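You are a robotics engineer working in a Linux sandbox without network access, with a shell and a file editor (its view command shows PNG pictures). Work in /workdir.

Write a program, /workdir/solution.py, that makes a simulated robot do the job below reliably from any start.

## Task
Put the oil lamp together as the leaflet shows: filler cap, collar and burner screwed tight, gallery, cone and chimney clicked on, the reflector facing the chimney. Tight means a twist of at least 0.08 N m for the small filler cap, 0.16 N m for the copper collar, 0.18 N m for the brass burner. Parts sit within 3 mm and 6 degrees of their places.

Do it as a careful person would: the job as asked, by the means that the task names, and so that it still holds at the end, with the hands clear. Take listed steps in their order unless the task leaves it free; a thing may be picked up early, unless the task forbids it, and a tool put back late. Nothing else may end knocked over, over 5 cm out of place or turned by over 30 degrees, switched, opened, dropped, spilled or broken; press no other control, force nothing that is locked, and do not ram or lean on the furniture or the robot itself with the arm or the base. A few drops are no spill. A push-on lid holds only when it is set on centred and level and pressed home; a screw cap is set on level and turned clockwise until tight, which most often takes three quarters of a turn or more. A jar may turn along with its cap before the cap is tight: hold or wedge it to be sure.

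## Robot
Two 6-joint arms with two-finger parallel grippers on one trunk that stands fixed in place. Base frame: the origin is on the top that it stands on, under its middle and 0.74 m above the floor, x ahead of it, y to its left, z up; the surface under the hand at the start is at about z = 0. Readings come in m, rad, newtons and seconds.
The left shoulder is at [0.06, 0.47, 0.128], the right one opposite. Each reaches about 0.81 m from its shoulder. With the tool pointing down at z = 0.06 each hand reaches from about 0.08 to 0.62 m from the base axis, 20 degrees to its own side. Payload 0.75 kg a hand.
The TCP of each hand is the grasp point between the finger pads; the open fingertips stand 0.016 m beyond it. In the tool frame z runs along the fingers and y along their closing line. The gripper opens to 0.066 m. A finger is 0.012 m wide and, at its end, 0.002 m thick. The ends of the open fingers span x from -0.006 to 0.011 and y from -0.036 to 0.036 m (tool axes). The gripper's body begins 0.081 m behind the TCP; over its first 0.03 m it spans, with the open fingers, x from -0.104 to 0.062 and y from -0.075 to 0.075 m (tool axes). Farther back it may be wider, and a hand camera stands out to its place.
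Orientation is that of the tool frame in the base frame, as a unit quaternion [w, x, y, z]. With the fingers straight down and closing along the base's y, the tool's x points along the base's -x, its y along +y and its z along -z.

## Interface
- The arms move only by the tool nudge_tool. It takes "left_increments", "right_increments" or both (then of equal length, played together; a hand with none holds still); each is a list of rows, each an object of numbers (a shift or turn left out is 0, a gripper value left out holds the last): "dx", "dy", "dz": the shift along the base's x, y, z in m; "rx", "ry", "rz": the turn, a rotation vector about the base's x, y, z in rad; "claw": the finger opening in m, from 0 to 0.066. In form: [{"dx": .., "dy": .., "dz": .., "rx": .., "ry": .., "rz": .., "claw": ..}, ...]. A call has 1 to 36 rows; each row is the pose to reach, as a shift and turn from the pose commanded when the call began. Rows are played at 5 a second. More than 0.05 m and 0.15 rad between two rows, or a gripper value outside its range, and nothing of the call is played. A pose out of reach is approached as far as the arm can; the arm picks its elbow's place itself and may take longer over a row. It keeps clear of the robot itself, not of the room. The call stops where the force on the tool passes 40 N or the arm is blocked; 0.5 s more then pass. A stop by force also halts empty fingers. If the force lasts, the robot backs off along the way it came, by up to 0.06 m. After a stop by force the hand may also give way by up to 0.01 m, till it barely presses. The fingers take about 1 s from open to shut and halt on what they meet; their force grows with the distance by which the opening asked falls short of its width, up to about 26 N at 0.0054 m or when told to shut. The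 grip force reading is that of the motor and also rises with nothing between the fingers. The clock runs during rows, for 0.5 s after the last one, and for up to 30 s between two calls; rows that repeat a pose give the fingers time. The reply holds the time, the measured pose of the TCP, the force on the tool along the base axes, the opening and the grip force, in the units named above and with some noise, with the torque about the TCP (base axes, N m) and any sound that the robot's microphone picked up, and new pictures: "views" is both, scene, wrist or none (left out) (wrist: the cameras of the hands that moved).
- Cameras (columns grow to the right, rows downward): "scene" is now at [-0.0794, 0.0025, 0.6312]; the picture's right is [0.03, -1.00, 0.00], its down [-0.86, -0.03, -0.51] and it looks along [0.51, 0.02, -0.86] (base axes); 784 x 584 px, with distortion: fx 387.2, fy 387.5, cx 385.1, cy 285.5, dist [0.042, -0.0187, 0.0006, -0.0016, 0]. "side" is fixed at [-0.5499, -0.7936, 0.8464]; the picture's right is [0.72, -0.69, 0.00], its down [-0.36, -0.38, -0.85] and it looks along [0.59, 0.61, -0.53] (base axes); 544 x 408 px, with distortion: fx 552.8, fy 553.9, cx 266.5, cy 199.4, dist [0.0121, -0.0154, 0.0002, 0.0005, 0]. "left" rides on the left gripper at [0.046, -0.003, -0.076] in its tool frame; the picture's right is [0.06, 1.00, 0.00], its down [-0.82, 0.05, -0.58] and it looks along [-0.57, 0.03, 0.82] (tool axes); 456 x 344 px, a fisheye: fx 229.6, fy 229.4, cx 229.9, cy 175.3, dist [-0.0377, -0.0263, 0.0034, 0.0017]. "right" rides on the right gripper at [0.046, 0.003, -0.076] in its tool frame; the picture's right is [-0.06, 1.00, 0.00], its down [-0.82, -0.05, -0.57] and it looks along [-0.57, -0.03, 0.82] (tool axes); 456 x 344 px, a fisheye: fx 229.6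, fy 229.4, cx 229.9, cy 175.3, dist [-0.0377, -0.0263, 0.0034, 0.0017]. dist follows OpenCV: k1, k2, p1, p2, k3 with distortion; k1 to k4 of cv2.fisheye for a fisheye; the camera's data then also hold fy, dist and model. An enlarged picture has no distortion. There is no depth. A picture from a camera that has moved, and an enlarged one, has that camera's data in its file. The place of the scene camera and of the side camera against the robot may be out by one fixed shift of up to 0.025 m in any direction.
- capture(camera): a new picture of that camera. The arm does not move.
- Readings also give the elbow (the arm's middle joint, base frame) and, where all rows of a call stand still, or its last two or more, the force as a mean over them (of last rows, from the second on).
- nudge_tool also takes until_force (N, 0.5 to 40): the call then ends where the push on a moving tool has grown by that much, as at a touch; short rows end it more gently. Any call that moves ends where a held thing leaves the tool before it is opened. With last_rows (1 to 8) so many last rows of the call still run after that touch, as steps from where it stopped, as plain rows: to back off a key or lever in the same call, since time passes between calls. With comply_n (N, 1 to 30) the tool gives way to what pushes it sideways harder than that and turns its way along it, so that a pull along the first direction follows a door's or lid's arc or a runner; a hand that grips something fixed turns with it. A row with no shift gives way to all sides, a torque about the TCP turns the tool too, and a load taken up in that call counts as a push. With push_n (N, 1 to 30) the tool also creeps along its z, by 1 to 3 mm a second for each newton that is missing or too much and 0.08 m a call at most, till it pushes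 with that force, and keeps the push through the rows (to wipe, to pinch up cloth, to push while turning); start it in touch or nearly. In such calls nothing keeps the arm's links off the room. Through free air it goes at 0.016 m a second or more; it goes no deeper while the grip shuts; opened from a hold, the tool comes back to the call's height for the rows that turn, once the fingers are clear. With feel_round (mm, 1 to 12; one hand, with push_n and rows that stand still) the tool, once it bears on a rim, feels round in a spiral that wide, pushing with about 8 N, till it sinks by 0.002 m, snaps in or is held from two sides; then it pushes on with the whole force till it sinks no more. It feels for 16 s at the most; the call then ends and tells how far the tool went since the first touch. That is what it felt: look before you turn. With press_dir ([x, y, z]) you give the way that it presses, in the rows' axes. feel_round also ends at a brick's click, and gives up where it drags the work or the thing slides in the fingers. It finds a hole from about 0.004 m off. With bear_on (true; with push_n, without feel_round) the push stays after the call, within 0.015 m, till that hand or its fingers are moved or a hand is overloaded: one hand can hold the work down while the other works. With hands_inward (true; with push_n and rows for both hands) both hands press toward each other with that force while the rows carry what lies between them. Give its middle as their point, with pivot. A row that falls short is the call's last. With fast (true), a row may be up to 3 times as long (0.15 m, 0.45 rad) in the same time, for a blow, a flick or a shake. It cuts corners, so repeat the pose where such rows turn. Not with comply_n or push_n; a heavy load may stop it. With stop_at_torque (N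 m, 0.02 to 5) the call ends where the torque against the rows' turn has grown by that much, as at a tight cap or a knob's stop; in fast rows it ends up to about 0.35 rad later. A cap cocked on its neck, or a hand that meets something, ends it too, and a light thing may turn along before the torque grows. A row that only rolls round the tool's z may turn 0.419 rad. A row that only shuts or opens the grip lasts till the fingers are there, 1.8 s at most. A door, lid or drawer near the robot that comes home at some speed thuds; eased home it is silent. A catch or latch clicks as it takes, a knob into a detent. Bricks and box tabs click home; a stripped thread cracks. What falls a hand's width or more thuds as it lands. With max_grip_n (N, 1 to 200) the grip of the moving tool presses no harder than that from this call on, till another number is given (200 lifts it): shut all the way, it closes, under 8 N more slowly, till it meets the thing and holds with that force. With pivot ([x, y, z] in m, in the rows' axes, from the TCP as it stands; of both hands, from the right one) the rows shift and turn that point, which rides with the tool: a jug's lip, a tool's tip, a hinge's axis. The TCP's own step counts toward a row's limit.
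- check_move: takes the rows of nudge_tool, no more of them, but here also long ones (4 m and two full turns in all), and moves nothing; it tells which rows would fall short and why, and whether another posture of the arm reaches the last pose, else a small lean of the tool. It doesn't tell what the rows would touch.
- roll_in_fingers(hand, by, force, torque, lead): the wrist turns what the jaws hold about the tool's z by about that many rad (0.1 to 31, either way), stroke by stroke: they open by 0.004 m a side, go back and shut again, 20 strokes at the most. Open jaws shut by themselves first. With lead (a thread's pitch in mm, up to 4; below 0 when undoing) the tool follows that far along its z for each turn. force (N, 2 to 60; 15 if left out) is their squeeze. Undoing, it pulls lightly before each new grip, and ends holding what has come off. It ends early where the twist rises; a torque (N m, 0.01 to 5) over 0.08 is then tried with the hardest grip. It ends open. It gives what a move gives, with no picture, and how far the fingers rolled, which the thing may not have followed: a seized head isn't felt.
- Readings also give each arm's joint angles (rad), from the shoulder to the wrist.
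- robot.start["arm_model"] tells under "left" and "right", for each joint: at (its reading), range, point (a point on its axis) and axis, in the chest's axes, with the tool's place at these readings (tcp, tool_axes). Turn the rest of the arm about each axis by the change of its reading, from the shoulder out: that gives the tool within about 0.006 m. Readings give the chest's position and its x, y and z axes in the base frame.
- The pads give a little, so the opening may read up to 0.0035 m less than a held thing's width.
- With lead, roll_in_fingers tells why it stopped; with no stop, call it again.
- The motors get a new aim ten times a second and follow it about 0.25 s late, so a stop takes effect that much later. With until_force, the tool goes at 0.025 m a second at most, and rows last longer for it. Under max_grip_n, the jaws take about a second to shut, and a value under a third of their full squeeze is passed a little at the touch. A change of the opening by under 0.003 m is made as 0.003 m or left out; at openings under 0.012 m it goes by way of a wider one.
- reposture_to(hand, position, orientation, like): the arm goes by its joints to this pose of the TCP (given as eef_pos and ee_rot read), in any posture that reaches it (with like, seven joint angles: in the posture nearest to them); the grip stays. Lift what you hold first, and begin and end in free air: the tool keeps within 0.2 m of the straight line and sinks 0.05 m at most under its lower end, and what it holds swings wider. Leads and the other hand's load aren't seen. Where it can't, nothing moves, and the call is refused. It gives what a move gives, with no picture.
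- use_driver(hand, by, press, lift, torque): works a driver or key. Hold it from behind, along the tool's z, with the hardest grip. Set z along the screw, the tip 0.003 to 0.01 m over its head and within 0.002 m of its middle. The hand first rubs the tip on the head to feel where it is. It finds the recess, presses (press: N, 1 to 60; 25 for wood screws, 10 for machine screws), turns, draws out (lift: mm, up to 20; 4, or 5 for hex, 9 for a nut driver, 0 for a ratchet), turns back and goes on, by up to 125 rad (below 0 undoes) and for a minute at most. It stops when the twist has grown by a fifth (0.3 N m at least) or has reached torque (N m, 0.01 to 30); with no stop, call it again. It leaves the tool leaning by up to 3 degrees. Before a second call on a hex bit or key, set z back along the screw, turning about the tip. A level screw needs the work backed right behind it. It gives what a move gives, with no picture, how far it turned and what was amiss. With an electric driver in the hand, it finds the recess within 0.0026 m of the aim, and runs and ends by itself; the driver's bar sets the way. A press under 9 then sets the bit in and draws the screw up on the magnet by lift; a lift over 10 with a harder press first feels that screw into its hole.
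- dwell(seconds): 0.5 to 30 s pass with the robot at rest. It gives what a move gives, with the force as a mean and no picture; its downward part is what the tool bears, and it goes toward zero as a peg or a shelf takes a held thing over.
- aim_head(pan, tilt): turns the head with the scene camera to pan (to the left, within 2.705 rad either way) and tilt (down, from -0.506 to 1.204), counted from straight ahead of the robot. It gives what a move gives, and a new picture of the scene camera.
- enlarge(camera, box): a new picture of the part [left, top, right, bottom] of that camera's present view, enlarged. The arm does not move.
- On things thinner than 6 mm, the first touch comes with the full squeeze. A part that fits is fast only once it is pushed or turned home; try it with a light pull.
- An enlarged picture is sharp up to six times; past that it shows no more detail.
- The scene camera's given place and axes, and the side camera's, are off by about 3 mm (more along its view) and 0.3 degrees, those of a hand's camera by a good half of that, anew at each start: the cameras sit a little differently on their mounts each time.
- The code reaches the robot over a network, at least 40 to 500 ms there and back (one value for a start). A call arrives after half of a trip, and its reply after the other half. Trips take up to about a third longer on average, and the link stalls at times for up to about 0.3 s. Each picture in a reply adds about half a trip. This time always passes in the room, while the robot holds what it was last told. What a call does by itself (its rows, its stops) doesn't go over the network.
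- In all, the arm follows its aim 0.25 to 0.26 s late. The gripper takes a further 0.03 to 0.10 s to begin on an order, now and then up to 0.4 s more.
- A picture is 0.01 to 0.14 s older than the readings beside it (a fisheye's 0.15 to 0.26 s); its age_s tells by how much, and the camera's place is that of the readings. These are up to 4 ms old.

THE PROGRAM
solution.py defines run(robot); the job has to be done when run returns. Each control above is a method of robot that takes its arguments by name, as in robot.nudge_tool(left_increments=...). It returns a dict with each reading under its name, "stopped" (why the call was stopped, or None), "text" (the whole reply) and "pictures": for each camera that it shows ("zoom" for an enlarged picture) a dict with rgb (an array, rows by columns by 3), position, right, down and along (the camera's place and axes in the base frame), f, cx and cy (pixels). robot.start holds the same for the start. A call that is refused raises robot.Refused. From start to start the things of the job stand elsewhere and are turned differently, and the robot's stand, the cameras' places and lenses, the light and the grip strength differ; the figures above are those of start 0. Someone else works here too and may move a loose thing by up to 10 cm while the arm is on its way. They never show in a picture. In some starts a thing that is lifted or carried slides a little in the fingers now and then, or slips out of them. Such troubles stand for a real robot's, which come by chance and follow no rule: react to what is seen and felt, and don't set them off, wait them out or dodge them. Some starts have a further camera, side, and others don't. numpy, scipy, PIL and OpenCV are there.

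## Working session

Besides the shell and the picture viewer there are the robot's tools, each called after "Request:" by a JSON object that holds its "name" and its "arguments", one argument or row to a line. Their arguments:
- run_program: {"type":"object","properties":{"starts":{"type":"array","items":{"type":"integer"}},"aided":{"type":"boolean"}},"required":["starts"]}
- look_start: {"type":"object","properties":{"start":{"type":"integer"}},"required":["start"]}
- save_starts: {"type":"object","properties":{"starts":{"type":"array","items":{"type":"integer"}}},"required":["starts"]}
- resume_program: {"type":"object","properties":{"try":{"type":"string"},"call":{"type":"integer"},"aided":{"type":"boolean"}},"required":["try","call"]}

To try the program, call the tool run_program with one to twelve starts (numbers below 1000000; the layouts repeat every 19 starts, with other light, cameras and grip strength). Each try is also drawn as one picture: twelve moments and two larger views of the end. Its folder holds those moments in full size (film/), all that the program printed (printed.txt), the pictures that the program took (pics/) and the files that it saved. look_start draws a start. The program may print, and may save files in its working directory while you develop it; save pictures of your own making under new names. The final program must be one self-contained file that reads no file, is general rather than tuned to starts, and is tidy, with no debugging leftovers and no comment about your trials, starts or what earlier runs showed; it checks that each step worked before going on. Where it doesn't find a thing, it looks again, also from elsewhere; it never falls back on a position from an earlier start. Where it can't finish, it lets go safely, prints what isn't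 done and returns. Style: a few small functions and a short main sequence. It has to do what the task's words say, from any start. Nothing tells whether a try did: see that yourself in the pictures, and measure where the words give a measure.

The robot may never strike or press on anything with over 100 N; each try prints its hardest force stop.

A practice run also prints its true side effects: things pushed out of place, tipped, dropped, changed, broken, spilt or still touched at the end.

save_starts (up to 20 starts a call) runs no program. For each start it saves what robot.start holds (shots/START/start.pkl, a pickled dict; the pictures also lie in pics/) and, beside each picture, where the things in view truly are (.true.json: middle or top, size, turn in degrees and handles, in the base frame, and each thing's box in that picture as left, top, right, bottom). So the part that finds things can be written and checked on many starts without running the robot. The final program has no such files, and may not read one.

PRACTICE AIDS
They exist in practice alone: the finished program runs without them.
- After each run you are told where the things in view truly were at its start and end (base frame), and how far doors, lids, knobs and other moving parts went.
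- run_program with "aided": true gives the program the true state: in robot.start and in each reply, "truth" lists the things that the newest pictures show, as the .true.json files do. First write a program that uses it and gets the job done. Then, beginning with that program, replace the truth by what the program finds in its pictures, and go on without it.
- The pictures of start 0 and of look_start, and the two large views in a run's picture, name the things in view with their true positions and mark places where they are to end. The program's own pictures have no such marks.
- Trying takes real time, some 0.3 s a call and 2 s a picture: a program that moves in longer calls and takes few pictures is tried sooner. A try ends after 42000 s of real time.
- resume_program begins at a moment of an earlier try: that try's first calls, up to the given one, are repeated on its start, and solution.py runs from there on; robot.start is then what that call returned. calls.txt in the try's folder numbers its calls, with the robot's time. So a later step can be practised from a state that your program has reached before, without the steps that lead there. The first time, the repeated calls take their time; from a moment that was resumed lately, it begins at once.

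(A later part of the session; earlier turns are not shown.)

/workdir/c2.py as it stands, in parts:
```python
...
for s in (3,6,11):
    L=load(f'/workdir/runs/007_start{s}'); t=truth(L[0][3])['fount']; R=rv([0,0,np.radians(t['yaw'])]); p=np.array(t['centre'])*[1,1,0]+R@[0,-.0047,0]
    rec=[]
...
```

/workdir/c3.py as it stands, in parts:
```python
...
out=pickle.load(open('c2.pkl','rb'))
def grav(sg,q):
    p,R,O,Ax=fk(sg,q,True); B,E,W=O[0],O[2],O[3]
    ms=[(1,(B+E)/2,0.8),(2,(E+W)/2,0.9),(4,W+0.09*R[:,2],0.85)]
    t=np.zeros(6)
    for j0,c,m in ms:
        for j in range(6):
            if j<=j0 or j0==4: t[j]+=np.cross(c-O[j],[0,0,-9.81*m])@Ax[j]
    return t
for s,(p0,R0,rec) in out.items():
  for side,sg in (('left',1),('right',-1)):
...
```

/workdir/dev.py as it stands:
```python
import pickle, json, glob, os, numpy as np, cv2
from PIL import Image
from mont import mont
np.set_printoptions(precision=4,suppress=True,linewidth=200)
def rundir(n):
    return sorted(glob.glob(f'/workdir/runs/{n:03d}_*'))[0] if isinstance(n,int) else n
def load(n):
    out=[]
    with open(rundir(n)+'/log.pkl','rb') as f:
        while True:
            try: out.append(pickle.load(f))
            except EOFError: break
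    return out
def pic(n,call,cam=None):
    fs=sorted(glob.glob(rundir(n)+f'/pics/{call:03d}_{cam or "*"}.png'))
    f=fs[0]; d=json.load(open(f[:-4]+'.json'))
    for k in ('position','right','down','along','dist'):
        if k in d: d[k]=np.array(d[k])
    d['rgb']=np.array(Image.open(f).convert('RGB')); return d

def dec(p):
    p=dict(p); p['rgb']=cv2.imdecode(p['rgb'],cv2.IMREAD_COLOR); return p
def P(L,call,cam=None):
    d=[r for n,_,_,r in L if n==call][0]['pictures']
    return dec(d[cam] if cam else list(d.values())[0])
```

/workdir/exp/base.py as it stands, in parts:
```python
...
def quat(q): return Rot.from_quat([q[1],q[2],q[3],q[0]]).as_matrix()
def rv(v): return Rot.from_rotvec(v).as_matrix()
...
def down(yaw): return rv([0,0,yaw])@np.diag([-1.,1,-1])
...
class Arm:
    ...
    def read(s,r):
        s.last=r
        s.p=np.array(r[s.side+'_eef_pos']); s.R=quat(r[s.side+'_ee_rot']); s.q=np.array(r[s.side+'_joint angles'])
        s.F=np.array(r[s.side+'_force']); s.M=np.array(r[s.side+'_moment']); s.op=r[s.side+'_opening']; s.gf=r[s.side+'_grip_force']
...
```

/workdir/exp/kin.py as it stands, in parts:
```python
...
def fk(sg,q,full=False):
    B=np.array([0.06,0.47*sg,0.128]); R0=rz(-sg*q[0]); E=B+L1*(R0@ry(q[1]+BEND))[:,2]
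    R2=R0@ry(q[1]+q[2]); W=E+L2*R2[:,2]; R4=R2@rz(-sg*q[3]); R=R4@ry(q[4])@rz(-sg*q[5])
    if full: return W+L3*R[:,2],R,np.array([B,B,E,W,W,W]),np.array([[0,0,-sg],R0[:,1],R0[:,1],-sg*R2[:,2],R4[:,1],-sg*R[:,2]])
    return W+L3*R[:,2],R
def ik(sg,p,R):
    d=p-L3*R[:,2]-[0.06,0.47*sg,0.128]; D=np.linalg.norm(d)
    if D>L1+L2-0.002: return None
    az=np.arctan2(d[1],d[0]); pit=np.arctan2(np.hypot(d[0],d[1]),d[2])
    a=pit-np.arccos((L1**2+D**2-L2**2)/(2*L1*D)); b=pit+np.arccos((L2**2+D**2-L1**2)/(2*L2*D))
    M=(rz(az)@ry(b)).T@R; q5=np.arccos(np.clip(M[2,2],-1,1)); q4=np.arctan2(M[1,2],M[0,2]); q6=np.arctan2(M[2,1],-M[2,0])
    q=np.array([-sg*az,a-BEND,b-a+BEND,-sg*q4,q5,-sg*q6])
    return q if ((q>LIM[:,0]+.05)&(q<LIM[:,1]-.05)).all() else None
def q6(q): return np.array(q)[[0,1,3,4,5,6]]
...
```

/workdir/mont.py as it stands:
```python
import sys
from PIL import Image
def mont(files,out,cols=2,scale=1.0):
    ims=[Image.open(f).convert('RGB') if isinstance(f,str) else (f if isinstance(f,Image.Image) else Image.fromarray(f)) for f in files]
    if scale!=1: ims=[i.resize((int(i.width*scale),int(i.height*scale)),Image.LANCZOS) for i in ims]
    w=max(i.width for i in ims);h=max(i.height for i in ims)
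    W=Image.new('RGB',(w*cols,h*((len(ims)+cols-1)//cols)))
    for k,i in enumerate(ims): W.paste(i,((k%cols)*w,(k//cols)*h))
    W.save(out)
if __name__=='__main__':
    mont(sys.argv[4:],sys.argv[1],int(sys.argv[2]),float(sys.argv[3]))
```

View /workdir/v/a.png

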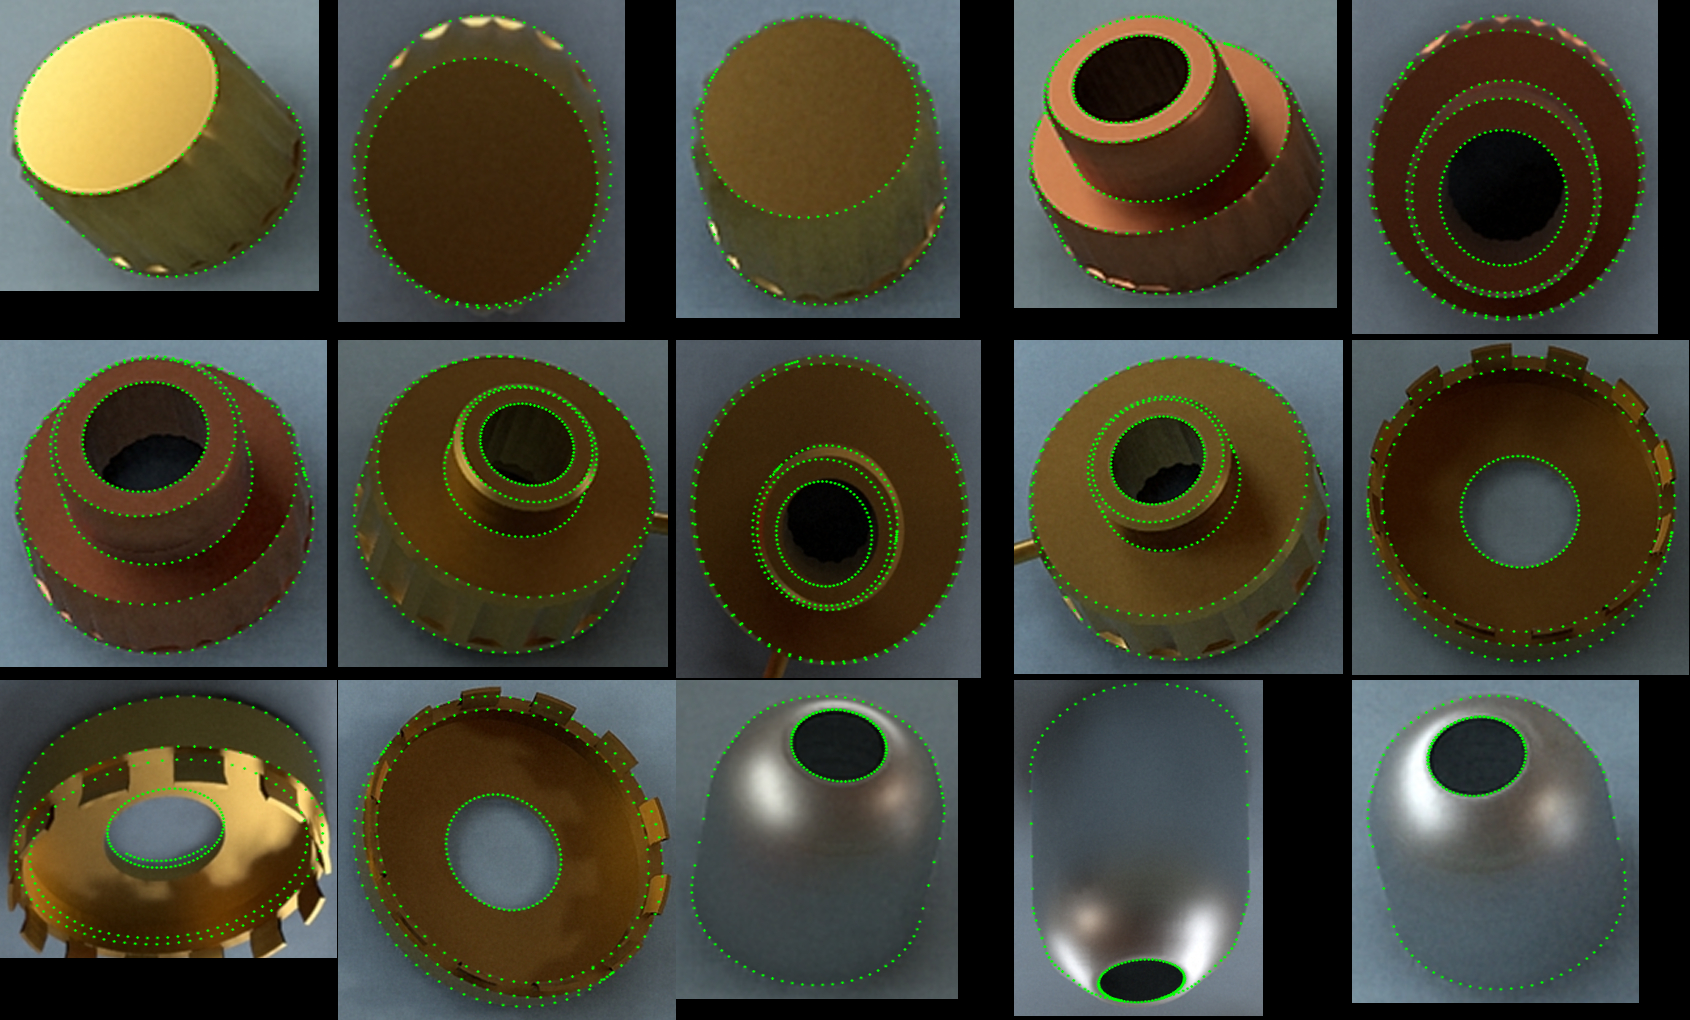

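```bash
cd /workdir; cat > c6.py <<'E'
from dev import *
from exp.base import *
exec(open('exp/kin.py').read())
L=load(4); r=L[0][3]; cp=np.array(r['right_eef_pos']); cR=quat(r['right_ee_rot']); qp=None
for n,name,kw,r in L[1:58]:
    l=kw['right_increments'][-1]; cp=cp+[l[k] for k in('dx','dy','dz')]; cR=rv([l[k] for k in('rx','ry','rz')])@cR
    qc=ik(-1,cp,cR); q=ik(-1,np.array(r['right_eef_pos']),quat(r['right_ee_rot']))
    if qp is not None and n>3: print(n,'dcmd',((qc-qp)*1000).round(0).astype(int),'err',((q-qc)*1000).round(0).astype(int))
    qp=qc
print(q)
E
python3 c6.py | awk 'NR%1==0' | cut -c1-80 | paste - - | head -30
```

```text
4 dcmd [-4  2 -2  0  1 -4] err [ 8  0 11 -8 10 14]	5 dcmd [-4  2 -2  0  1 -4] err [11 -1 11 -8 10 14]
6 dcmd [-4  2 -2  0  1 -4] err [11  1  6 -9 11 15]	7 dcmd [-4  2 -2  0  1 -4] err [10  2  8 -8 10 13]
8 dcmd [-4  2 -2  0  1 -4] err [12  1  8 -9  9 15]	9 dcmd [-3  2 -2  0  1 -3] err [ 9  0  9 -9  8 12]
10 dcmd [-3  2 -2  0  1 -3] err [10  0  9 -9  6 14]	11 dcmd [-3  2 -3  0  1 -3] err [ 9  1  8 -9  7 13]
12 dcmd [ 3 -2  3  0 -1  3] err [ 6  4  5 -9  7 10]	13 dcmd [ 3 -2  2  0 -1  3] err [ 3  6  2 -9  8  9]
14 dcmd [ 3 -2  2  0 -1  3] err [ 3  7  0 -9  9  9]	15 dcmd [ 4 -2  2  0 -1  4] err [ 4  9 -3 -9  9 10]
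16 dcmd [ 4 -2  2  0 -1  4] err [ 2 12 -5 -8 10  8]	17 dcmd [ 4 -2  2  0 -1  4] err [ 2 13 -6 -8 10  8]
18 dcmd [ 4 -2  2  0 -1  4] err [ 2 14 -9 -8 11  8]	19 dcmd [ 4 -2  2  0 -1  4] err [ 2 17 -8 -8 12  7]
20 dcmd [ 1  5 -6  0  2  1] err [ 2 12 -1 -8 10  8]	21 dcmd [ 1  5 -6  0  2  1] err [ 1  8  5 -8  8  7]
22 dcmd [ 1  5 -6  0  2  1] err [ 2  3 10 -8  7  5]	23 dcmd [ 1  5 -6  0  2  1] err [ 0 -2 12 -8  5  6]
24 dcmd [ 1  5 -6  0  2  1] err [ 3 -1 11 -7  4  7]	25 dcmd [ 1  5 -6  0  2  1] err [ 5 -1 11 -9  4  9]
26 dcmd [ 1  5 -6  0  2  1] err [ 4  0  7 -9  7 10]	27 dcmd [ 1  5 -6  0  2  1] err [ 4 -2 11 -9  5 10]
28 dcmd [-1 -5  6  0 -2 -1] err [ 5  3  4 -9  7 11]	29 dcmd [-1 -5  6  0 -2 -1] err [ 7  7 -2 -9  8 12]
30 dcmd [-1 -5  6  0 -2 -1] err [ 7 12 -6 -8 10 13]	31 dcmd [-1 -5  6  0 -2 -1] err [ 9 17 -2 -8  8 12]
32 dcmd [-1 -5  6  0 -2 -1] err [10 22 -6 -8 12 11]	33 dcmd [-1 -5  6  0 -2 -1] err [10 23 -5 -7 11 11]
34 dcmd [-1 -5  6  0 -2 -1] err [10 21 -4 -9 11 12]	35 dcmd [-1 -5  6  0 -2 -1] err [11 24 -8 -9 13 13]
36 dcmd [ 0 -1 -4  0  5  0] err [12 24 -1 -9  6 13]	37 dcmd [ 0 -1 -4  0  5  0] err [ 9 24  3 -7  4 10]
38 dcmd [ 0 -1 -4  0  5  0] err [ 8 21  8 -7  1 10]	39 dcmd [ 0 -1 -4  0  5  0] err [ 8 21 11 -8  1 10]
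40 dcmd [ 0 -1 -4  0  5  0] err [  9  22  13 -10  -2  11]	41 dcmd [ 0 -1 -4  0  5  0] err [  9  22  11 -10   0  10]
42 dcmd [ 0 -1 -4  0  5  0] err [ 8 22 11 -8  0 10]	43 dcmd [ 0 -1 -4  0  5  0] err [  8  22  11 -10   0  10]
44 dcmd [ 0  1  4  0 -5  0] err [  8  21   7 -10   5  10]	45 dcmd [ 0  1  4  0 -5  0] err [  8  22   1 -10  10  10]
46 dcmd [ 0  1  4  0 -5  0] err [ 8 19  0 -9  6 10]	47 dcmd [ 0  1  4  0 -5  0] err [ 7 19 -3 -9  9  9]
48 dcmd [ 0  1  4  0 -5  0] err [  9  17  -4 -10   8  10]	49 dcmd [ 0  1  4  0 -5  0] err [  9  17  -5 -10  10  11]
50 dcmd [ 0  1  4  0 -5  0] err [  9  16  -6 -10  12  11]	51 dcmd [ 0  1  4  0 -5  0] err [  8  15  -5 -10  10  10]
52 dcmd [  3  26 -49   0  23   3] err [  5  -3  14 -11   0   7]	53 dcmd [0 0 0 0 0 0] err [  8   8   1 -10   6  10]
54 dcmd [ 15  36  18   0 -54  15] err [  6  -2  -3 -10  10  10]	55 dcmd [0 0 0 0 0 0] err [  7   9   3 -11   6  10]
56 dcmd [-10 -62  78   0 -16 -10] err [ 11  25  -9 -10  10  15]	57 dcmd [0 0 0 0 0 0] err [  8  10   9 -10   4  11]
[ 1.2253  0.1494  1.6778 -0.0103  1.3363  1.2278]	
```

```bash
cd /workdir; cat > c7.py <<'E'
from dev import *
from exp.base import *
from scipy.optimize import least_squares
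exec(open('exp/kin.py').read())
src=open('c3.py').read(); exec(src[src.index('def grav'):src.index('for s,(p0')])
for s in (3,6,11):
  L=load(f'/workdir/runs/007_start{s}')
  for side,sg in (('left',1),('right',-1)):
    r=L[0][3]; cp=np.array(r[side+'_eef_pos']); cR=down(0); data=[]
    for n,name,kw,r in L[1:]:
        if side+'_increments' not in kw: continue
        Ps=[(cp+[l[k] for k in('dx','dy','dz')],rv([l[k] for k in('rx','ry','rz')])@cR) for l in kw[side+'_increments']]
        cp,cR=Ps[-1]
        if 'views' in kw and len(Ps)>5:
            a,b=ik(sg,*Ps[-6]),ik(sg,cp,cR); q=ik(sg,np.array(r[side+'_eef_pos']),quat(r[side+'_ee_rot']))
            if a is None or b is None or q is None: continue
            data.append((cp,cR,q,np.sign(b-a)*(abs(b-a)>.012),grav(sg,q)))
    def solve(v):
        E=np.array([ik(sg,cp+v,cR)-q for cp,cR,q,d,g in data])*1000; Dd=np.array([x[3] for x in data]); Gg=np.array([x[4] for x in data]); rs=[]; cs=[]
        for j in range(6):
            m=Dd[:,j]!=0; X=np.stack([Dd[:,j],Gg[:,j],Dd[:,j]*abs(Gg[:,j])],1)[m]
            if j in (0,5): X=X[:,:1]
            c=np.linalg.lstsq(X,E[m,j],rcond=None)[0]; rs.append(E[m,j]-X@c); cs.append(c)
        return rs,cs,Gg
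    v=least_squares(lambda v:np.concatenate(solve(v)[0]),np.zeros(3),x_scale=.001,diff_step=None,loss='soft_l1').x; rs,cs,Gg=solve(v)
    print(s,side,len(data),'off',(v*1000).round(1),'rms',[round(float(x.std()),1) for x in rs],' | '.join(str(c.round(1)) for c in cs))
print(Gg.mean(0),Gg.std(0))
E
python3 c7.py
```

```text
3 left 21 off [-0.4  2.5  7.8] rms [3.0, 4.6, 7.4, 3.2, 4.9, 4.3] [3.7] | [ 4.1 -3.2  1.5] | [-29.7  -2.1   9.5] | [ 0.3 -7.9 10.7] | [ 1.   9.8 19.4] | [2.9]
3 right 15 off [ 0.4 -0.   5.6] rms [1.9, 3.8, 4.6, 2.7, 2.9, 3.1] [1.1] | [ 4.7 -2.   0.7] | [-32.8  -2.5  10.3] | [  3.3 -19.7 -15. ] | [ -0.5 -24.    1.9] | [3.7]
6 left 18 off [ 1.3 -0.   6.9] rms [2.9, 2.6, 4.7, 3.6, 4.7, 4.1] [1.7] | [ 3.9 -1.9  0.9] | [-45.8  -3.8  13.4] | [  2.6 -15.1  -0.4] | [  4.2  -8.  -29. ] | [3.9]
6 right 17 off [-1.3 -2.  10.7] rms [3.1, 3.0, 4.3, 3.3, 6.0, 4.2] [1.3] | [ 0.7 -3.2  1.7] | [-16.8  -2.    5.9] | [  3.  -19.6 -14. ] | [2.4 4.3 4.3] | [4.6]
11 left 20 off [-0.1  0.7 10.5] rms [2.6, 3.6, 5.8, 4.4, 5.4, 4.8] [0.3] | [-3.1 -2.1  2.5] | [ 6.5 -4.3  0.4] | [ 0.6 -2.   5.5] | [ 3.8 19.9  4.2] | [2.1]
11 right 19 off [-0.6 -2.   6.6] rms [4.3, 4.3, 4.6, 4.3, 5.4, 5.1] [2.4] | [ 7.4 -3.5  1. ] | [ 1.4 -1.1  2.1] | [-0.2 -8.3  9.3] | [ 0.2  3.1 28.4] | [3.1]
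[ 0.      4.8897  3.8868 -0.0794  0.119  -0.    ] [0.     2.2779 0.1964 0.1976 0.167  0.    ]
```

```bash
cd /workdir; cat > c8.py <<'E'
from dev import *
from exp.base import *
exec(open('exp/kin.py').read())
def tau(sg,q,F,M):
    p,R,O,Ax=fk(sg,q,True); return np.cross(Ax,p-O)@F+Ax@M
L=load(4); r=L[0][3]; cp=np.array(r['right_eef_pos']); cR=quat(r['right_ee_rot']); E=[];T=[]
for n,name,kw,r in L[1:60]:
    l=kw['right_increments'][-1]; cp=cp+[l[k] for k in('dx','dy','dz')]; cR=rv([l[k] for k in('rx','ry','rz')])@cR
    qc=ik(-1,cp,cR); q=ik(-1,np.array(r['right_eef_pos']),quat(r['right_ee_rot']))
    if n>3: E.append(qc-q); T.append(tau(-1,q,np.array(r['right_force']),np.array(r['right_moment'])))
E=np.array(E)*1000;T=np.array(T)
for j in range(6):
    c=np.polyfit(E[:,j],T[:,j],1); print(j,'kp',c[0]*1000,'zero at',-c[1]/c[0],'res',(T[:,j]-np.polyval(c,E[:,j])).std(),'range',T[:,j].min(),T[:,j].max())
for s in (3,6,11):
  L=load(f'/workdir/runs/007_start{s}')
  for side,sg in (('left',1),('right',-1)):
    T=np.array([tau(sg,q6(r[side+'_joint angles']),np.array(r[side+'_mean force']),np.array(r[side+'_moment'])) for n,name,kw,r in L if 'views' in kw and side+'_increments' in kw])
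    print(s,side,abs(T).max(0),T.mean(0),T.std(0))
E
python3 c8.py
```

```text
0 kp -4.953090392225983 zero at 2.1958130543317984 res 0.22268367083146884 range -0.3563599999999999 0.5347500000000001
1 kp -0.9105006055227438 zero at 163.20004577082963 res 0.38439337338803425 range -0.9260708634512242 1.226100198149365
2 kp -127.20812832234462 zero at -2.479904033950434 res 0.5878391737887307 range -1.9206952248291678 1.8609961116518823
3 kp -1.420918270764678 zero at 55.56193338665542 res 0.10525041301472425 range -0.14022775958084494 0.28603064010768764
4 kp 29.209730960030384 zero at -6.801350256568204 res 0.6323897651034815 range -1.1482801686383348 1.1810529838196453
5 kp -2.2329782684832606 zero at -8.711489993406484 res 0.022141802047180265 range -0.05180279532758959 0.05745950047840581
3 left [0.5316 0.6959 1.505  0.1893 1.1013 0.0388] [0.0462 0.1051 0.2506 0.0043 0.1979 0.0007] [0.2459 0.2939 0.9594 0.1034 0.6369 0.0208]
3 right [0.7596 0.8759 1.4226 0.1537 1.4021 0.0491] [-0.0746  0.0904 -0.2599  0.0194 -0.1093 -0.0075] [0.2567 0.3393 1.0071 0.0824 0.7438 0.0202]
6 left [0.5686 0.6822 1.7098 0.3399 1.182  0.0385] [-0.0398  0.1103  0.0713 -0.0179  0.0305  0.0051] [0.3096 0.3347 1.1341 0.1373 0.6757 0.0171]
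6 right [0.5732 1.0772 1.7866 0.2732 1.4854 0.0508] [-0.0385  0.3372  0.4028 -0.0034  0.3111 -0.0105] [0.2645 0.3612 1.2896 0.1319 0.901  0.0256]
11 left [0.4887 0.8287 1.7802 0.2385 1.344  0.0433] [ 0.0683  0.1363  0.2239 -0.0369  0.152  -0.0016] [0.2231 0.3752 1.2525 0.1169 0.834  0.0157]
11 right [0.7735 0.7697 1.5748 0.2028 1.6019 0.031 ] [-0.0121  0.1191 -0.1193 -0.0018 -0.0565  0.0015] [0.2871 0.3882 1.1194 0.1043 0.8082 0.0194]
```

```bash
cd /workdir; cat > c9.py <<'E'
from dev import *
from exp.base import *
from scipy.optimize import least_squares
exec(open('exp/kin.py').read())
data=[]
for s in (3,6,11):
  for n,name,kw,r in load(f'/workdir/runs/007_start{s}'):
    for side,sg in (('left',1),('right',-1)):
        if side+'_increments' in kw and 'views' in kw: data.append((sg,q6(r[side+'_joint angles']),np.array(r[side+'_eef_pos']),quat(r[side+'_ee_rot']),r['pictures'][side]))
def res(v):
    global L1,L2,L3,BEND
    L1,L2,L3,BEND=v[:4]; o=[]
    for sg,q,p,R,_ in data:
        p1,R1=fk(sg,q); o.append((p1+R1@[v[4],v[5]*sg,0]+[v[6],v[7]*sg,v[8]]-p)*1000)
    return np.ravel(o)
v=least_squares(res,[L1,L2,L3,BEND,0,0,0,0,0]).x; print(v.round(5),res(v).std())
for sg in (1,-1):
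    C=[];Rs=[]
    for s_,q,p,R,pc in data:
        if s_==sg:
            R1=fk(sg,q)[1]; C.append(R1.T@(pc['position']-p)); Rs.append(R1.T@np.stack([pc['right'],pc['down'],pc['along']],1))
    print(np.mean(C,0),np.std(C,0)); print(np.mean(Rs,0))
pc=pickle.load(open('shots/0/start.pkl','rb'))['pictures']['side']
for u,v_ in ((203,285),(198,258),(170,200),(140,140),(107,72),(92,0)):
    d=pc['along']+pc['right']*(u-pc['cx'])/pc['f']+pc['down']*(v_-pc['cy'])/pc['f']; print(pc['position']-d*pc['position'][1]/d[1])
E
python3 c9.py
```

```text
[ 0.306   0.3     0.1998  0.1959 -0.0001 -0.     -0.0001  0.     -0.0001] 0.2789824648477931
[ 0.0469 -0.0022 -0.0768] [0.0002 0.0002 0.0002]
[[ 0.0605 -0.8161 -0.5747]
 [ 0.9982  0.0496  0.0348]
 [ 0.0001 -0.5757  0.8177]]
[ 0.0468  0.0036 -0.0782] [0.0002 0.0002 0.0001]
[[-0.0608 -0.8162 -0.5745]
 [ 0.9981 -0.0497 -0.035 ]
 [ 0.     -0.5756  0.8177]]
[0.0121 0.     0.0229]
[ 0.0045 -0.      0.1039]
[-0.0503  0.      0.2762]
[-0.0983  0.      0.4216]
[-0.1409  0.      0.5552]
[-0.1469  0.      0.6664]
```

```bash
cd /workdir; mkdir -p src; cat > src/10_geom.py <<'E'
import cv2
import numpy as np
from scipy.spatial.transform import Rotation

MM = 0.001
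DEG = np.pi / 180
UP = np.array([0.0, 0.0, 1.0])


class Trouble(Exception):
    """A step did not come out as it should."""


# ---------------------------------------------------------------- poses

def pose(position=(0, 0, 0), rotation=np.eye(3)):
    out = np.eye(4)
    out[:3, :3], out[:3, 3] = rotation, position
    return out


def shift(x=0.0, y=0.0, z=0.0):
    return pose((x, y, z))


def turn(x=0.0, y=0.0, z=0.0):
    return pose(rotation=cv2.Rodrigues(np.array([x, y, z], float))[0])


def inv(frame):
    return pose(-frame[:3, :3].T @ frame[:3, 3], frame[:3, :3].T)


def apply(frame, points):
    return np.asarray(points) @ frame[:3, :3].T + frame[:3, 3]


def change(new, old):
    """The shift and rotation vector, along the base axes, from one pose to another."""
    return np.r_[new[:3, 3] - old[:3, 3], Rotation.from_matrix(new[:3, :3] @ old[:3, :3].T).as_rotvec()]


def changed(frame, step):
    return pose(frame[:3, 3] + step[:3], turn(*step[3:])[:3, :3] @ frame[:3, :3])


def size(vector):
    return float(np.linalg.norm(vector))


def wrap(angle):
    return (angle + np.pi) % (2 * np.pi) - np.pi


def heading(frame):
    return np.arctan2(frame[1, 0], frame[0, 0])


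def lean(frame):
    return np.arccos(np.clip(frame[2, 2], -1, 1))


def standing(x, y, yaw=0.0, z=0.0):
    return shift(x, y, z) @ turn(z=yaw)


# ---------------------------------------------------------------- kinematics

UPPER_ARM, FOREARM, HAND_LENGTH, ELBOW_SET = 0.306, 0.3, 0.1998, 0.1959
JOINT_LOW = np.array([-3.054, -1.815, 0.035, -3.054, -1.832, -3.054])
JOINT_HIGH = np.array([3.054, 1.221, 3.106, 3.054, 2.199, 3.054])


def shoulder(side):
    """side is 1 for the left arm and -1 for the right one."""
    return np.array([0.06, 0.47 * side, 0.128])


def links(side, q):
    """The frames of the upper arm, the forearm and the tool."""
    upper = pose(shoulder(side)) @ turn(z=-side * q[0]) @ turn(y=q[1] + ELBOW_SET)
    fore = upper @ shift(z=UPPER_ARM) @ turn(y=q[2] - ELBOW_SET)
    wrist = fore @ shift(z=FOREARM) @ turn(z=-side * q[3]) @ turn(y=q[4])
    return upper, fore, wrist @ turn(z=-side * q[5]) @ shift(z=HAND_LENGTH)


def forward(side, q):
    return links(side, q)[2]


def jacobian(side, q):
    here = forward(side, q)
    return np.stack([change(forward(side, q + d), here) for d in np.eye(6) * 1e-4], 1) / 1e-4


def inverse(side, tool, margin=0.1):
    """The joint angles of a tool pose, elbow up, or None where a joint would be too near its end."""
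    to_wrist = tool[:3, 3] - HAND_LENGTH * tool[:3, 2] - shoulder(side)
    span = size(to_wrist)
    if not 0.1 < span < UPPER_ARM + FOREARM - 0.1 * margin:
        return None
    azimuth = np.arctan2(to_wrist[1], to_wrist[0])
    pitch = np.arccos(to_wrist[2] / span)
    upper = pitch - np.arccos((UPPER_ARM ** 2 + span ** 2 - FOREARM ** 2) / (2 * UPPER_ARM * span))
    fore = pitch + np.arccos((FOREARM ** 2 + span ** 2 - UPPER_ARM ** 2) / (2 * FOREARM * span))
    m = (turn(z=azimuth) @ turn(y=fore)).T @ tool
    q = np.array([-side * azimuth, upper - ELBOW_SET, fore - upper + ELBOW_SET, -side * np.arctan2(m[1, 2], m[0, 2]),
                  lean(m), -side * np.arctan2(m[2, 1], -m[2, 0])])
    inside = (q > JOINT_LOW + margin).all() and (q < JOINT_HIGH - margin).all()
    return q if inside and q[4] > 3 * margin else None


def gravity_load(side, q):
    """The torque of the arm's own weight on each joint, roughly."""
    upper, fore, tool = links(side, q)
    wrist = apply(tool, [0, 0, -HAND_LENGTH])
    weights = [(apply(upper, [0, 0, 0.15]), 8.0), (apply(fore, [0, 0, 0.15]), 9.0), (apply(tool, [0, 0, -0.11]), 8.5)]
    bend = np.cross(fore[:3, 2], tool[:3, 2])
    joints = [(upper[:3, 3], upper[:3, 1], 0), (fore[:3, 3], upper[:3, 1], 1),
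              (wrist, -side * fore[:3, 2], 2), (wrist, bend / (size(bend) + 1e-9), 2)]
    load = [sum(np.cross(at - origin, -weight * UP) @ axis for at, weight in weights[first:])
            for origin, axis, first in joints]
    return np.r_[0.0, load, 0.0]
E
cat > src/20_arm.py <<'E'


# ---------------------------------------------------------------- the arms

OPEN = 0.066
SAG = np.array([0, 2.6, 2.6, 12, 5, 0]) * 1e-3           # rad of droop for each N m of load
DEAD_BAND = np.array([5, 10, 8, 6, 6, 4]) * 1e-3         # rad that a joint trails its command by friction
JOINT_STEP = np.array([0.7, 1.0, 1.0, 1.5, 1.5, 3]) * 1e-3   # joint errors not worth correcting


class Arm:
    """One arm. Its poses are true ones: the readings with the calibrated joint offsets added."""

    def __init__(self, robot, name):
        self.robot, self.name, self.side = robot, name, 1 if name == "left" else -1
        self.offsets = np.zeros(6)
        self.take(robot.start)
        self.lose_command()

    def take(self, reply):
        self.reply = reply
        angles = np.array(reply[self.name + "_joint angles"])[[0, 1, 3, 4, 5, 6]]
        miss = np.r_[reply[self.name + "_eef_pos"] - forward(self.side, angles)[:3, 3], 0, 0, 0]
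        rows = jacobian(self.side, angles)[:3]
        self.read = angles + rows.T @ np.linalg.solve(rows @ rows.T + 0.01 * np.eye(3), miss[:3])
        self.opening = reply[self.name + "_opening"]
        self.force = np.array(reply.get(self.name + "_mean force", reply[self.name + "_force"]))

    @property
    def q(self):
        return self.read + self.offsets

    @property
    def tool(self):
        return forward(self.side, self.q)

    def droop(self, q):
        return SAG * gravity_load(self.side, q)

    def lose_command(self):
        """Start afresh on what the motors were last told, and on how the joints trail it."""
        self.command = self.read - self.droop(self.read)
        self.bias = np.zeros(6)
        self.band = DEAD_BAND.copy()
        self.doubt = np.array([np.diag([b, 0.4 * b]) ** 2 for b in DEAD_BAND])

    def play(self, commands, claw=None, **options):
        """Send joint commands as rows. Returns whether all of them were played."""
        commands, done = list(commands), True
        while commands and done:
            batch, commands = commands[:36], commands[36:]
            start = forward(self.side, self.command)
            rows = [dict(zip(("dx", "dy", "dz", "rx", "ry", "rz"), change(forward(self.side, q), start).tolist()))
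                    for q in batch]
            if claw is not None:
                rows = [dict(row, claw=float(claw)) for row in rows]
            self.take(self.robot.nudge_tool(**{self.name + "_increments": rows}, **options))
            self.command = batch[-1]
            done = self.reply["stopped"] is None and not any("out of reach" in key for key in self.reply)
        if not done:
            self.lose_command()
        return done

    def ramp(self, start, end, step):
        """Joint commands from start to end, with the tool going step metres a row at most."""
        count = 1
        while True:
            path = [start + (end - start) * k / count for k in range(count + 1)]
            tools = [forward(self.side, q) for q in path]
            moves = np.array([change(b, a) for a, b in zip(tools, tools[1:])])
            need = max(np.linalg.norm(moves[:, :3], axis=1).max() / step, np.linalg.norm(moves[:, 3:], axis=1).max() / 0.14)
            if need <= 1:
                return path[1:]
            count = max(count + 1, int(count * need))

    def creep(self, q, step=0.01, **options):
        """A short, exact move: each joint is led by as much as it has been seen to trail."""
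        goal = q - self.offsets
        way = np.sign(goal - self.read) * (abs(goal - self.read) > JOINT_STEP)
        aim = goal - self.droop(goal) + self.bias
        end = np.where(way != 0, aim + way * self.band, self.command)
        first = np.where(way != 0, end - (goal - self.read), self.command)
        path = self.ramp(first, end, step)
        if not self.play(path + [end], **options):
            return False
        for j in np.flatnonzero(way):
            h = np.array([1.0, way[j]])
            self.doubt[j] += np.diag([1.0e-3 + 0.02 * abs(end[j] - first[j]), 0.3e-3]) ** 2
            gain = self.doubt[j] @ h / (h @ self.doubt[j] @ h + 1e-3 ** 2)
            self.bias[j], self.band[j] = np.array([self.bias[j], self.band[j]]) + gain * (goal[j] - self.read[j])
            self.doubt[j] -= np.outer(gain, h @ self.doubt[j])
        self.band = np.clip(self.band, 0.3 * DEAD_BAND, 2.5 * DEAD_BAND)
        return True

    def joints_for(self, tool):
        q = inverse(self.side, tool, margin=0.02)
        if q is None:
            raise Trouble(f"the {self.name} arm does not reach a pose")
        return q

    def settle(self, tool, within=0.6 * MM, lever=0.02, tries=5):
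        """Creep to a pose until the point lever metres beyond the TCP is within reach of its place."""
        q = self.joints_for(tool)
        for _ in range(tries):
            miss = change(self.tool @ shift(z=lever), tool @ shift(z=lever))
            if size(miss[:2]) < within and abs(miss[2]) < 2 * within and size(miss[3:]) < 0.6 * DEG:
                break
            if not self.creep(q):
                raise Trouble(f"the {self.name} hand was stopped: {self.reply['stopped']}")

    def travel(self, waypoints, step=0.04, **options):
        """Go through free air by way of these joint angles."""
        path, start = [], self.command
        for q in waypoints:
            end = q - self.offsets - self.droop(q) + self.bias
            path, start = path + self.ramp(start, end, step), end
        if not self.play(path + [start], **options):
            raise Trouble(f"the {self.name} hand was stopped: {self.reply['stopped']}")
        self.doubt += np.array([np.diag([0.3 * b, 0.1 * b]) ** 2 for b in DEAD_BAND])

    def grip(self, width, newtons=200, rows=2):
        self.play([self.command] * rows, claw=width, max_grip_n=newtons)
E
cat > exp/log.py <<'E'


import pickle
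np.set_printoptions(precision=2,suppress=True,linewidth=200)
class Log:
    def __init__(s,robot):
        s.r=robot; s.start=robot.start; s.Refused=robot.Refused; s.n=0
        s.f=open('log.pkl','wb'); s.save('start',{},robot.start)
    def save(s,name,kw,rep):
        d=dict(rep); s.last=rep
        if 'truth' in rep:
            s.__dict__.setdefault('T',{}).update({t['name'].split()[-1]:t for t in rep['truth'] if not(t['name']=='leaflet' and abs(t['centre'][1])>.5)})
        d['pictures']={c:{k:(v if k!='rgb' else cv2.imencode('.png',v)[1]) for k,v in p.items()} for c,p in rep.get('pictures',{}).items()}
        pickle.dump((s.n,name,kw,d),s.f); s.f.flush()
    def __getattr__(s,name):
        fn=getattr(s.r,name)
        def call(**kw):
            s.n+=1
            rep=fn(**kw); s.save(name,kw,rep); return rep
        return call
def show(A,t='',goal=None):
    r=A.reply; n=A.name
    ex={k:v for k,v in r.items() if not k.startswith(('left_','right_','chest','head')) and k not in('text','truth','pictures','time_s') and v is not None and 'joints allow' not in k}
    e=change(A.tool,goal)*np.r_[[1000]*3,[57.3]*3] if goal is not None else ''
    print(f'#{A.robot.n}',t,'p',A.tool[:3,3]*1000,e,'F',A.force,'M',r[n+'_moment'],'op',A.opening,r[n+'_grip_force'],ex or '')
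def tshow(robot,*names):
    for n in names: t=robot.T[n]; print('   T',n,t['centre'],t['yaw'],t['tilt'],{k:v for k,v in t.items() if k not in('name','centre','yaw','tilt','size','foot_top_z')} or '')
def downward(x,y,z,yaw): return standing(x,y,yaw,z)@turn(y=np.pi)
def tpose(robot,n,off=(0,0,0)):
    t=robot.T[n]; return standing(t['centre'][0],t['centre'][1],t['yaw']*DEG)@pose(off)
E
cat > exp/e5.py <<'E'
def run(robot):
    robot=Log(robot); R=Arm(robot,'right'); L=Arm(robot,'left')
    L.offsets=np.array([-1.05,0.04,-0.12,1.05,1.87,-0.65])*DEG; R.offsets=np.array([-1.25,0.32,0.02,1.45,1.54,-5.58])*DEG
    R.travel([R.joints_for(downward(.26,-.5,.28,0))])
    def go(A,T,t='',**kw):
        A.travel([A.joints_for(T)]); show(A,t+' travel',T)
    def st(A,T,t='',n=3):
        for i in range(n): A.creep(A.joints_for(T)); show(A,t+' creep',T)
    F=tpose(robot,'fount',(0,-.0047,0)); x,y=F[:2,3]
    go(L,downward(x,y,.13,-1.2)); st(L,downward(x,y,.11,-1.2),n=2); st(L,downward(x,y,.09,-1.2),n=2); st(L,downward(x,y,.072,-1.2),n=2)
    print(L.band*1000,L.bias*1000)
    L.grip(0); show(L,'grip')
    st(L,downward(x,y,.085,-1.2),n=2)
    go(L,downward(.225,.035,.088,-2.2)); robot.capture(camera='scene'); tshow(robot,'fount')
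    st(L,downward(.225,.035,.080,-2.2),n=1)
    T=downward(.225,.035,.05,-2.2); L.creep(L.joints_for(T),until_force=4); show(L,'until',T)
    for i in range(2): L.play([L.command]*3); show(L,'hold',T)
    L.grip(OPEN); show(L,'open',T)
    L.play([L.command]*3); show(L,'hold',T)
    st(L,downward(.225,.035,.1,-2.2),n=3); print(L.band*1000,L.bias*1000)
    r=robot.reposture_to(hand='left',position=[.2,.1,.14],orientation=[0,0,1,0]); L.take(r); show(L,'repost'); print(r['text'][-400:])
    L.command=inverse(1,downward(.2,.1,.14,0)); L.bias[:]=0
    c=robot.T['cap']['centre']
    go(L,downward(c[0],c[1],.08,-1.7)); st(L,downward(c[0],c[1],.05,-1.7),n=2); st(L,downward(c[0],c[1],.021,-1.7),n=3); print(L.band*1000,L.bias*1000)
    L.grip(0,15); show(L,'grip'); robot.capture(camera='left');  tshow(robot,'cap')
    st(L,downward(c[0],c[1],.06,-1.7),n=1)
    go(L,downward(c[0],c[1],.11,-1.7)); robot.capture(camera='scene'); tshow(robot,'fount','cap')
    F=tpose(robot,'fount',(0,-.0047,0)); x,y,_=apply(F,[-.0505,-.0141,0]); print('filler',x,y)
    go(L,downward(x,y,.12,-1.7)); st(L,downward(x,y,.105,-1.7),n=2); st(L,downward(x,y,.093,-1.7),n=2)
    robot.capture(camera='left'); robot.enlarge(camera='left',box=[150,40,330,220]);robot.capture(camera='scene'); tshow(robot,'fount','cap')
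E
cat src/10_geom.py src/20_arm.py exp/log.py exp/e5.py > solution.py
```

```text
(no output)
```

Request:
{"name": "run_program", "arguments": {
  "starts": [11],
  "aided": true
}}

```text
start 11: the program crashed; ended at 22 s after 12 calls; force stops 0; side effects: none; picture: runs/008_start11/film.png
truly, at the start (base frame, m): lamp fount middle [0.26, -0.036, 0.033], turned -40.0 degrees; lamp wick middle [0.281, 0.294, 0.056], turned -90.0 degrees; tin reflector middle [0.274, 0.22, 0.097], turned -90.0 degrees; small filler cap middle [0.129, 0.054, 0.01], turned -78.0 degrees; copper collar middle [0.181, 0.237, 0.013], turned 47.0 degrees; brass burner middle [0.249, -0.224, 0.017], turned 128.0 degrees; pronged gallery middle [0.126, -0.332, 0.007], turned -157.0 degrees; flame cone middle [0.113, -0.089, 0.016], turned 127.0 degrees; glass chimney middle [0.408, -0.323, 0.031], turned -92.0 degrees; leaflet middle [0.565, 0.062, 0.133], turned -71.0 degrees; wick holder middle [0.281, 0.248, 0.023], turned -90.0 degrees
truly, at the end (base frame, m): lamp fount middle [0.26, -0.036, 0.033], turned -46.0 degrees; lamp wick middle [0.281, 0.294, 0.056], turned -90.0 degrees; tin reflector middle [0.274, 0.22, 0.097], turned -90.0 degrees; small filler cap middle [0.129, 0.054, 0.01], turned -78.0 degrees; copper collar middle [0.181, 0.237, 0.013], turned 47.0 degrees; brass burner middle [0.249, -0.224, 0.017], turned 128.0 degrees; pronged gallery middle [0.126, -0.332, 0.007], turned -157.0 degrees; flame cone middle [0.113, -0.089, 0.016], turned 127.0 degrees; glass chimney middle [0.408, -0.323, 0.031], turned -92.0 degrees; wick holder middle [0.281, 0.248, 0.023], turned -90.0 degrees; leaflet middle [0.565, 0.062, 0.133],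 turned -71.0 degrees
#2  travel p [258.22 -40.53 139.6 ] [ 1.24 -0.93  9.6  -0.78 -0.67  0.15] F [ 0.6 -1.5  1.5] M [0.13, 0.02, -0.02] op 0.0661 0.1 
#3  creep p [257.66 -40.88 109.18] [ 0.69 -1.28 -0.82 -0.29 -0.4   0.07] F [ 0.2 -1.   1.7] M [0.11, 0.03, 0.01] op 0.0661 0.0 
#4  creep p [257.11 -38.75 110.46] [0.13 0.85 0.46 0.16 0.16 0.01] F [-2.4  7.7 -2.8] M [-0.07, -0.08, 0.0] op 0.0661 0.0 
#5  creep p [255.71 -40.57  90.47] [-1.27 -0.97  0.47  0.1  -0.42 -0.42] F [ 0.3 -2.5  3. ] M [0.07, 0.07, 0.03] op 0.0661 0.1 
#6  creep p [256.72 -38.5   90.67] [-0.26  1.1   0.67  0.3   0.19 -0.03] F [-0.4  2.6 -0.2] M [0.02, -0.02, 0.01] op 0.0661 0.1 
#7  creep p [255.79 -40.17  72.83] [-1.19 -0.57  0.83  0.07  0.28  0.01] F [-0.5 -1.7  1.3] M [0.13, 0.02, -0.02] op 0.0661 0.0 
#8  creep p [256.17 -39.62  70.64] [-0.81 -0.02 -1.36  0.2   0.14 -0.01] F [ 3.  -6.5  0.3] M [0.07, 0.06, 0.03] op 0.0661 0.0 
[ 2.3  10.15  8.03  3.16  3.15  4.  ] [-2.34 -4.2  10.11  5.59 -3.4   0.  ]
#9 grip p [256.59 -38.95  70.31]  F [ 2.43 -6.86  1.88] M [0.13, 0.03, 0.04] op 0.0283 29.2 
#10  creep p [257.26 -39.51  82.72] [ 0.29  0.09 -2.28  0.19  0.03  0.34] F [0.5 1.4 0.8] M [-0.08, -0.05, 0.02] op 0.0275 29.9 
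#11  creep p [257.25 -39.52  82.73] [ 0.27  0.08 -2.27  0.15  0.13  0.21] F [-0.5 -0.7 -0.5] M [-0.08, -0.06, 0.06] op 0.0275 30.2 
Traceback (most recent call last):
  File "solution.py", line 289, in run
    go(L,downward(.225,.035,.088,-2.2)); robot.capture(camera='scene'); tshow(robot,'fount')
    ~~^^^^^^^^^^^^^^^^^^^^^^^^^^^^^^^^^
  File "solution.py", line 281, in go
    A.travel([A.joints_for(T)]); show(A,t+' travel',T)
    ~~~~~~~~^^^^^^^^^^^^^^^^^^^
  File "solution.py", line 241, in travel
    raise Trouble(f"the {self.name} hand was stopped: {self.reply['stopped']}")
<run_path>.Trouble: the left hand was stopped: stopped in row 3 (left hand): the held thing left the tool; the commanded pose is now the measured one
```

```bash
cd /workdir; cat runs/008*/printed.txt | cut -c1-230 | head -32
```

```text
#2  travel p [258.22 -40.53 139.6 ] [ 1.24 -0.93  9.6  -0.78 -0.67  0.15] F [ 0.6 -1.5  1.5] M [0.13, 0.02, -0.02] op 0.0661 0.1 
#3  creep p [257.66 -40.88 109.18] [ 0.69 -1.28 -0.82 -0.29 -0.4   0.07] F [ 0.2 -1.   1.7] M [0.11, 0.03, 0.01] op 0.0661 0.0 
#4  creep p [257.11 -38.75 110.46] [0.13 0.85 0.46 0.16 0.16 0.01] F [-2.4  7.7 -2.8] M [-0.07, -0.08, 0.0] op 0.0661 0.0 
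#5  creep p [255.71 -40.57  90.47] [-1.27 -0.97  0.47  0.1  -0.42 -0.42] F [ 0.3 -2.5  3. ] M [0.07, 0.07, 0.03] op 0.0661 0.1 
#6  creep p [256.72 -38.5   90.67] [-0.26  1.1   0.67  0.3   0.19 -0.03] F [-0.4  2.6 -0.2] M [0.02, -0.02, 0.01] op 0.0661 0.1 
#7  creep p [255.79 -40.17  72.83] [-1.19 -0.57  0.83  0.07  0.28  0.01] F [-0.5 -1.7  1.3] M [0.13, 0.02, -0.02] op 0.0661 0.0 
#8  creep p [256.17 -39.62  70.64] [-0.81 -0.02 -1.36  0.2   0.14 -0.01] F [ 3.  -6.5  0.3] M [0.07, 0.06, 0.03] op 0.0661 0.0 
[ 2.3  10.15  8.03  3.16  3.15  4.  ] [-2.34 -4.2  10.11  5.59 -3.4   0.  ]
#9 grip p [256.59 -38.95  70.31]  F [ 2.43 -6.86  1.88] M [0.13, 0.03, 0.04] op 0.0283 29.2 
#10  creep p [257.26 -39.51  82.72] [ 0.29  0.09 -2.28  0.19  0.03  0.34] F [0.5 1.4 0.8] M [-0.08, -0.05, 0.02] op 0.0275 29.9 
#11  creep p [257.25 -39.52  82.73] [ 0.27  0.08 -2.27  0.15  0.13  0.21] F [-0.5 -0.7 -0.5] M [-0.08, -0.06, 0.06] op 0.0275 30.2 
Traceback (most recent call last):
  File "solution.py", line 289, in run
    go(L,downward(.225,.035,.088,-2.2)); robot.capture(camera='scene'); tshow(robot,'fount')
    ~~^^^^^^^^^^^^^^^^^^^^^^^^^^^^^^^^^
  File "solution.py", line 281, in go
    A.travel([A.joints_for(T)]); show(A,t+' travel',T)
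    ~~~~~~~~^^^^^^^^^^^^^^^^^^^
  File "solution.py", line 241, in travel
    raise Trouble(f"the {self.name} hand was stopped: {self.reply['stopped']}")
<run_path>.Trouble: the left hand was stopped: stopped in row 3 (left hand): the held thing left the tool; the commanded pose is now the measured one
```

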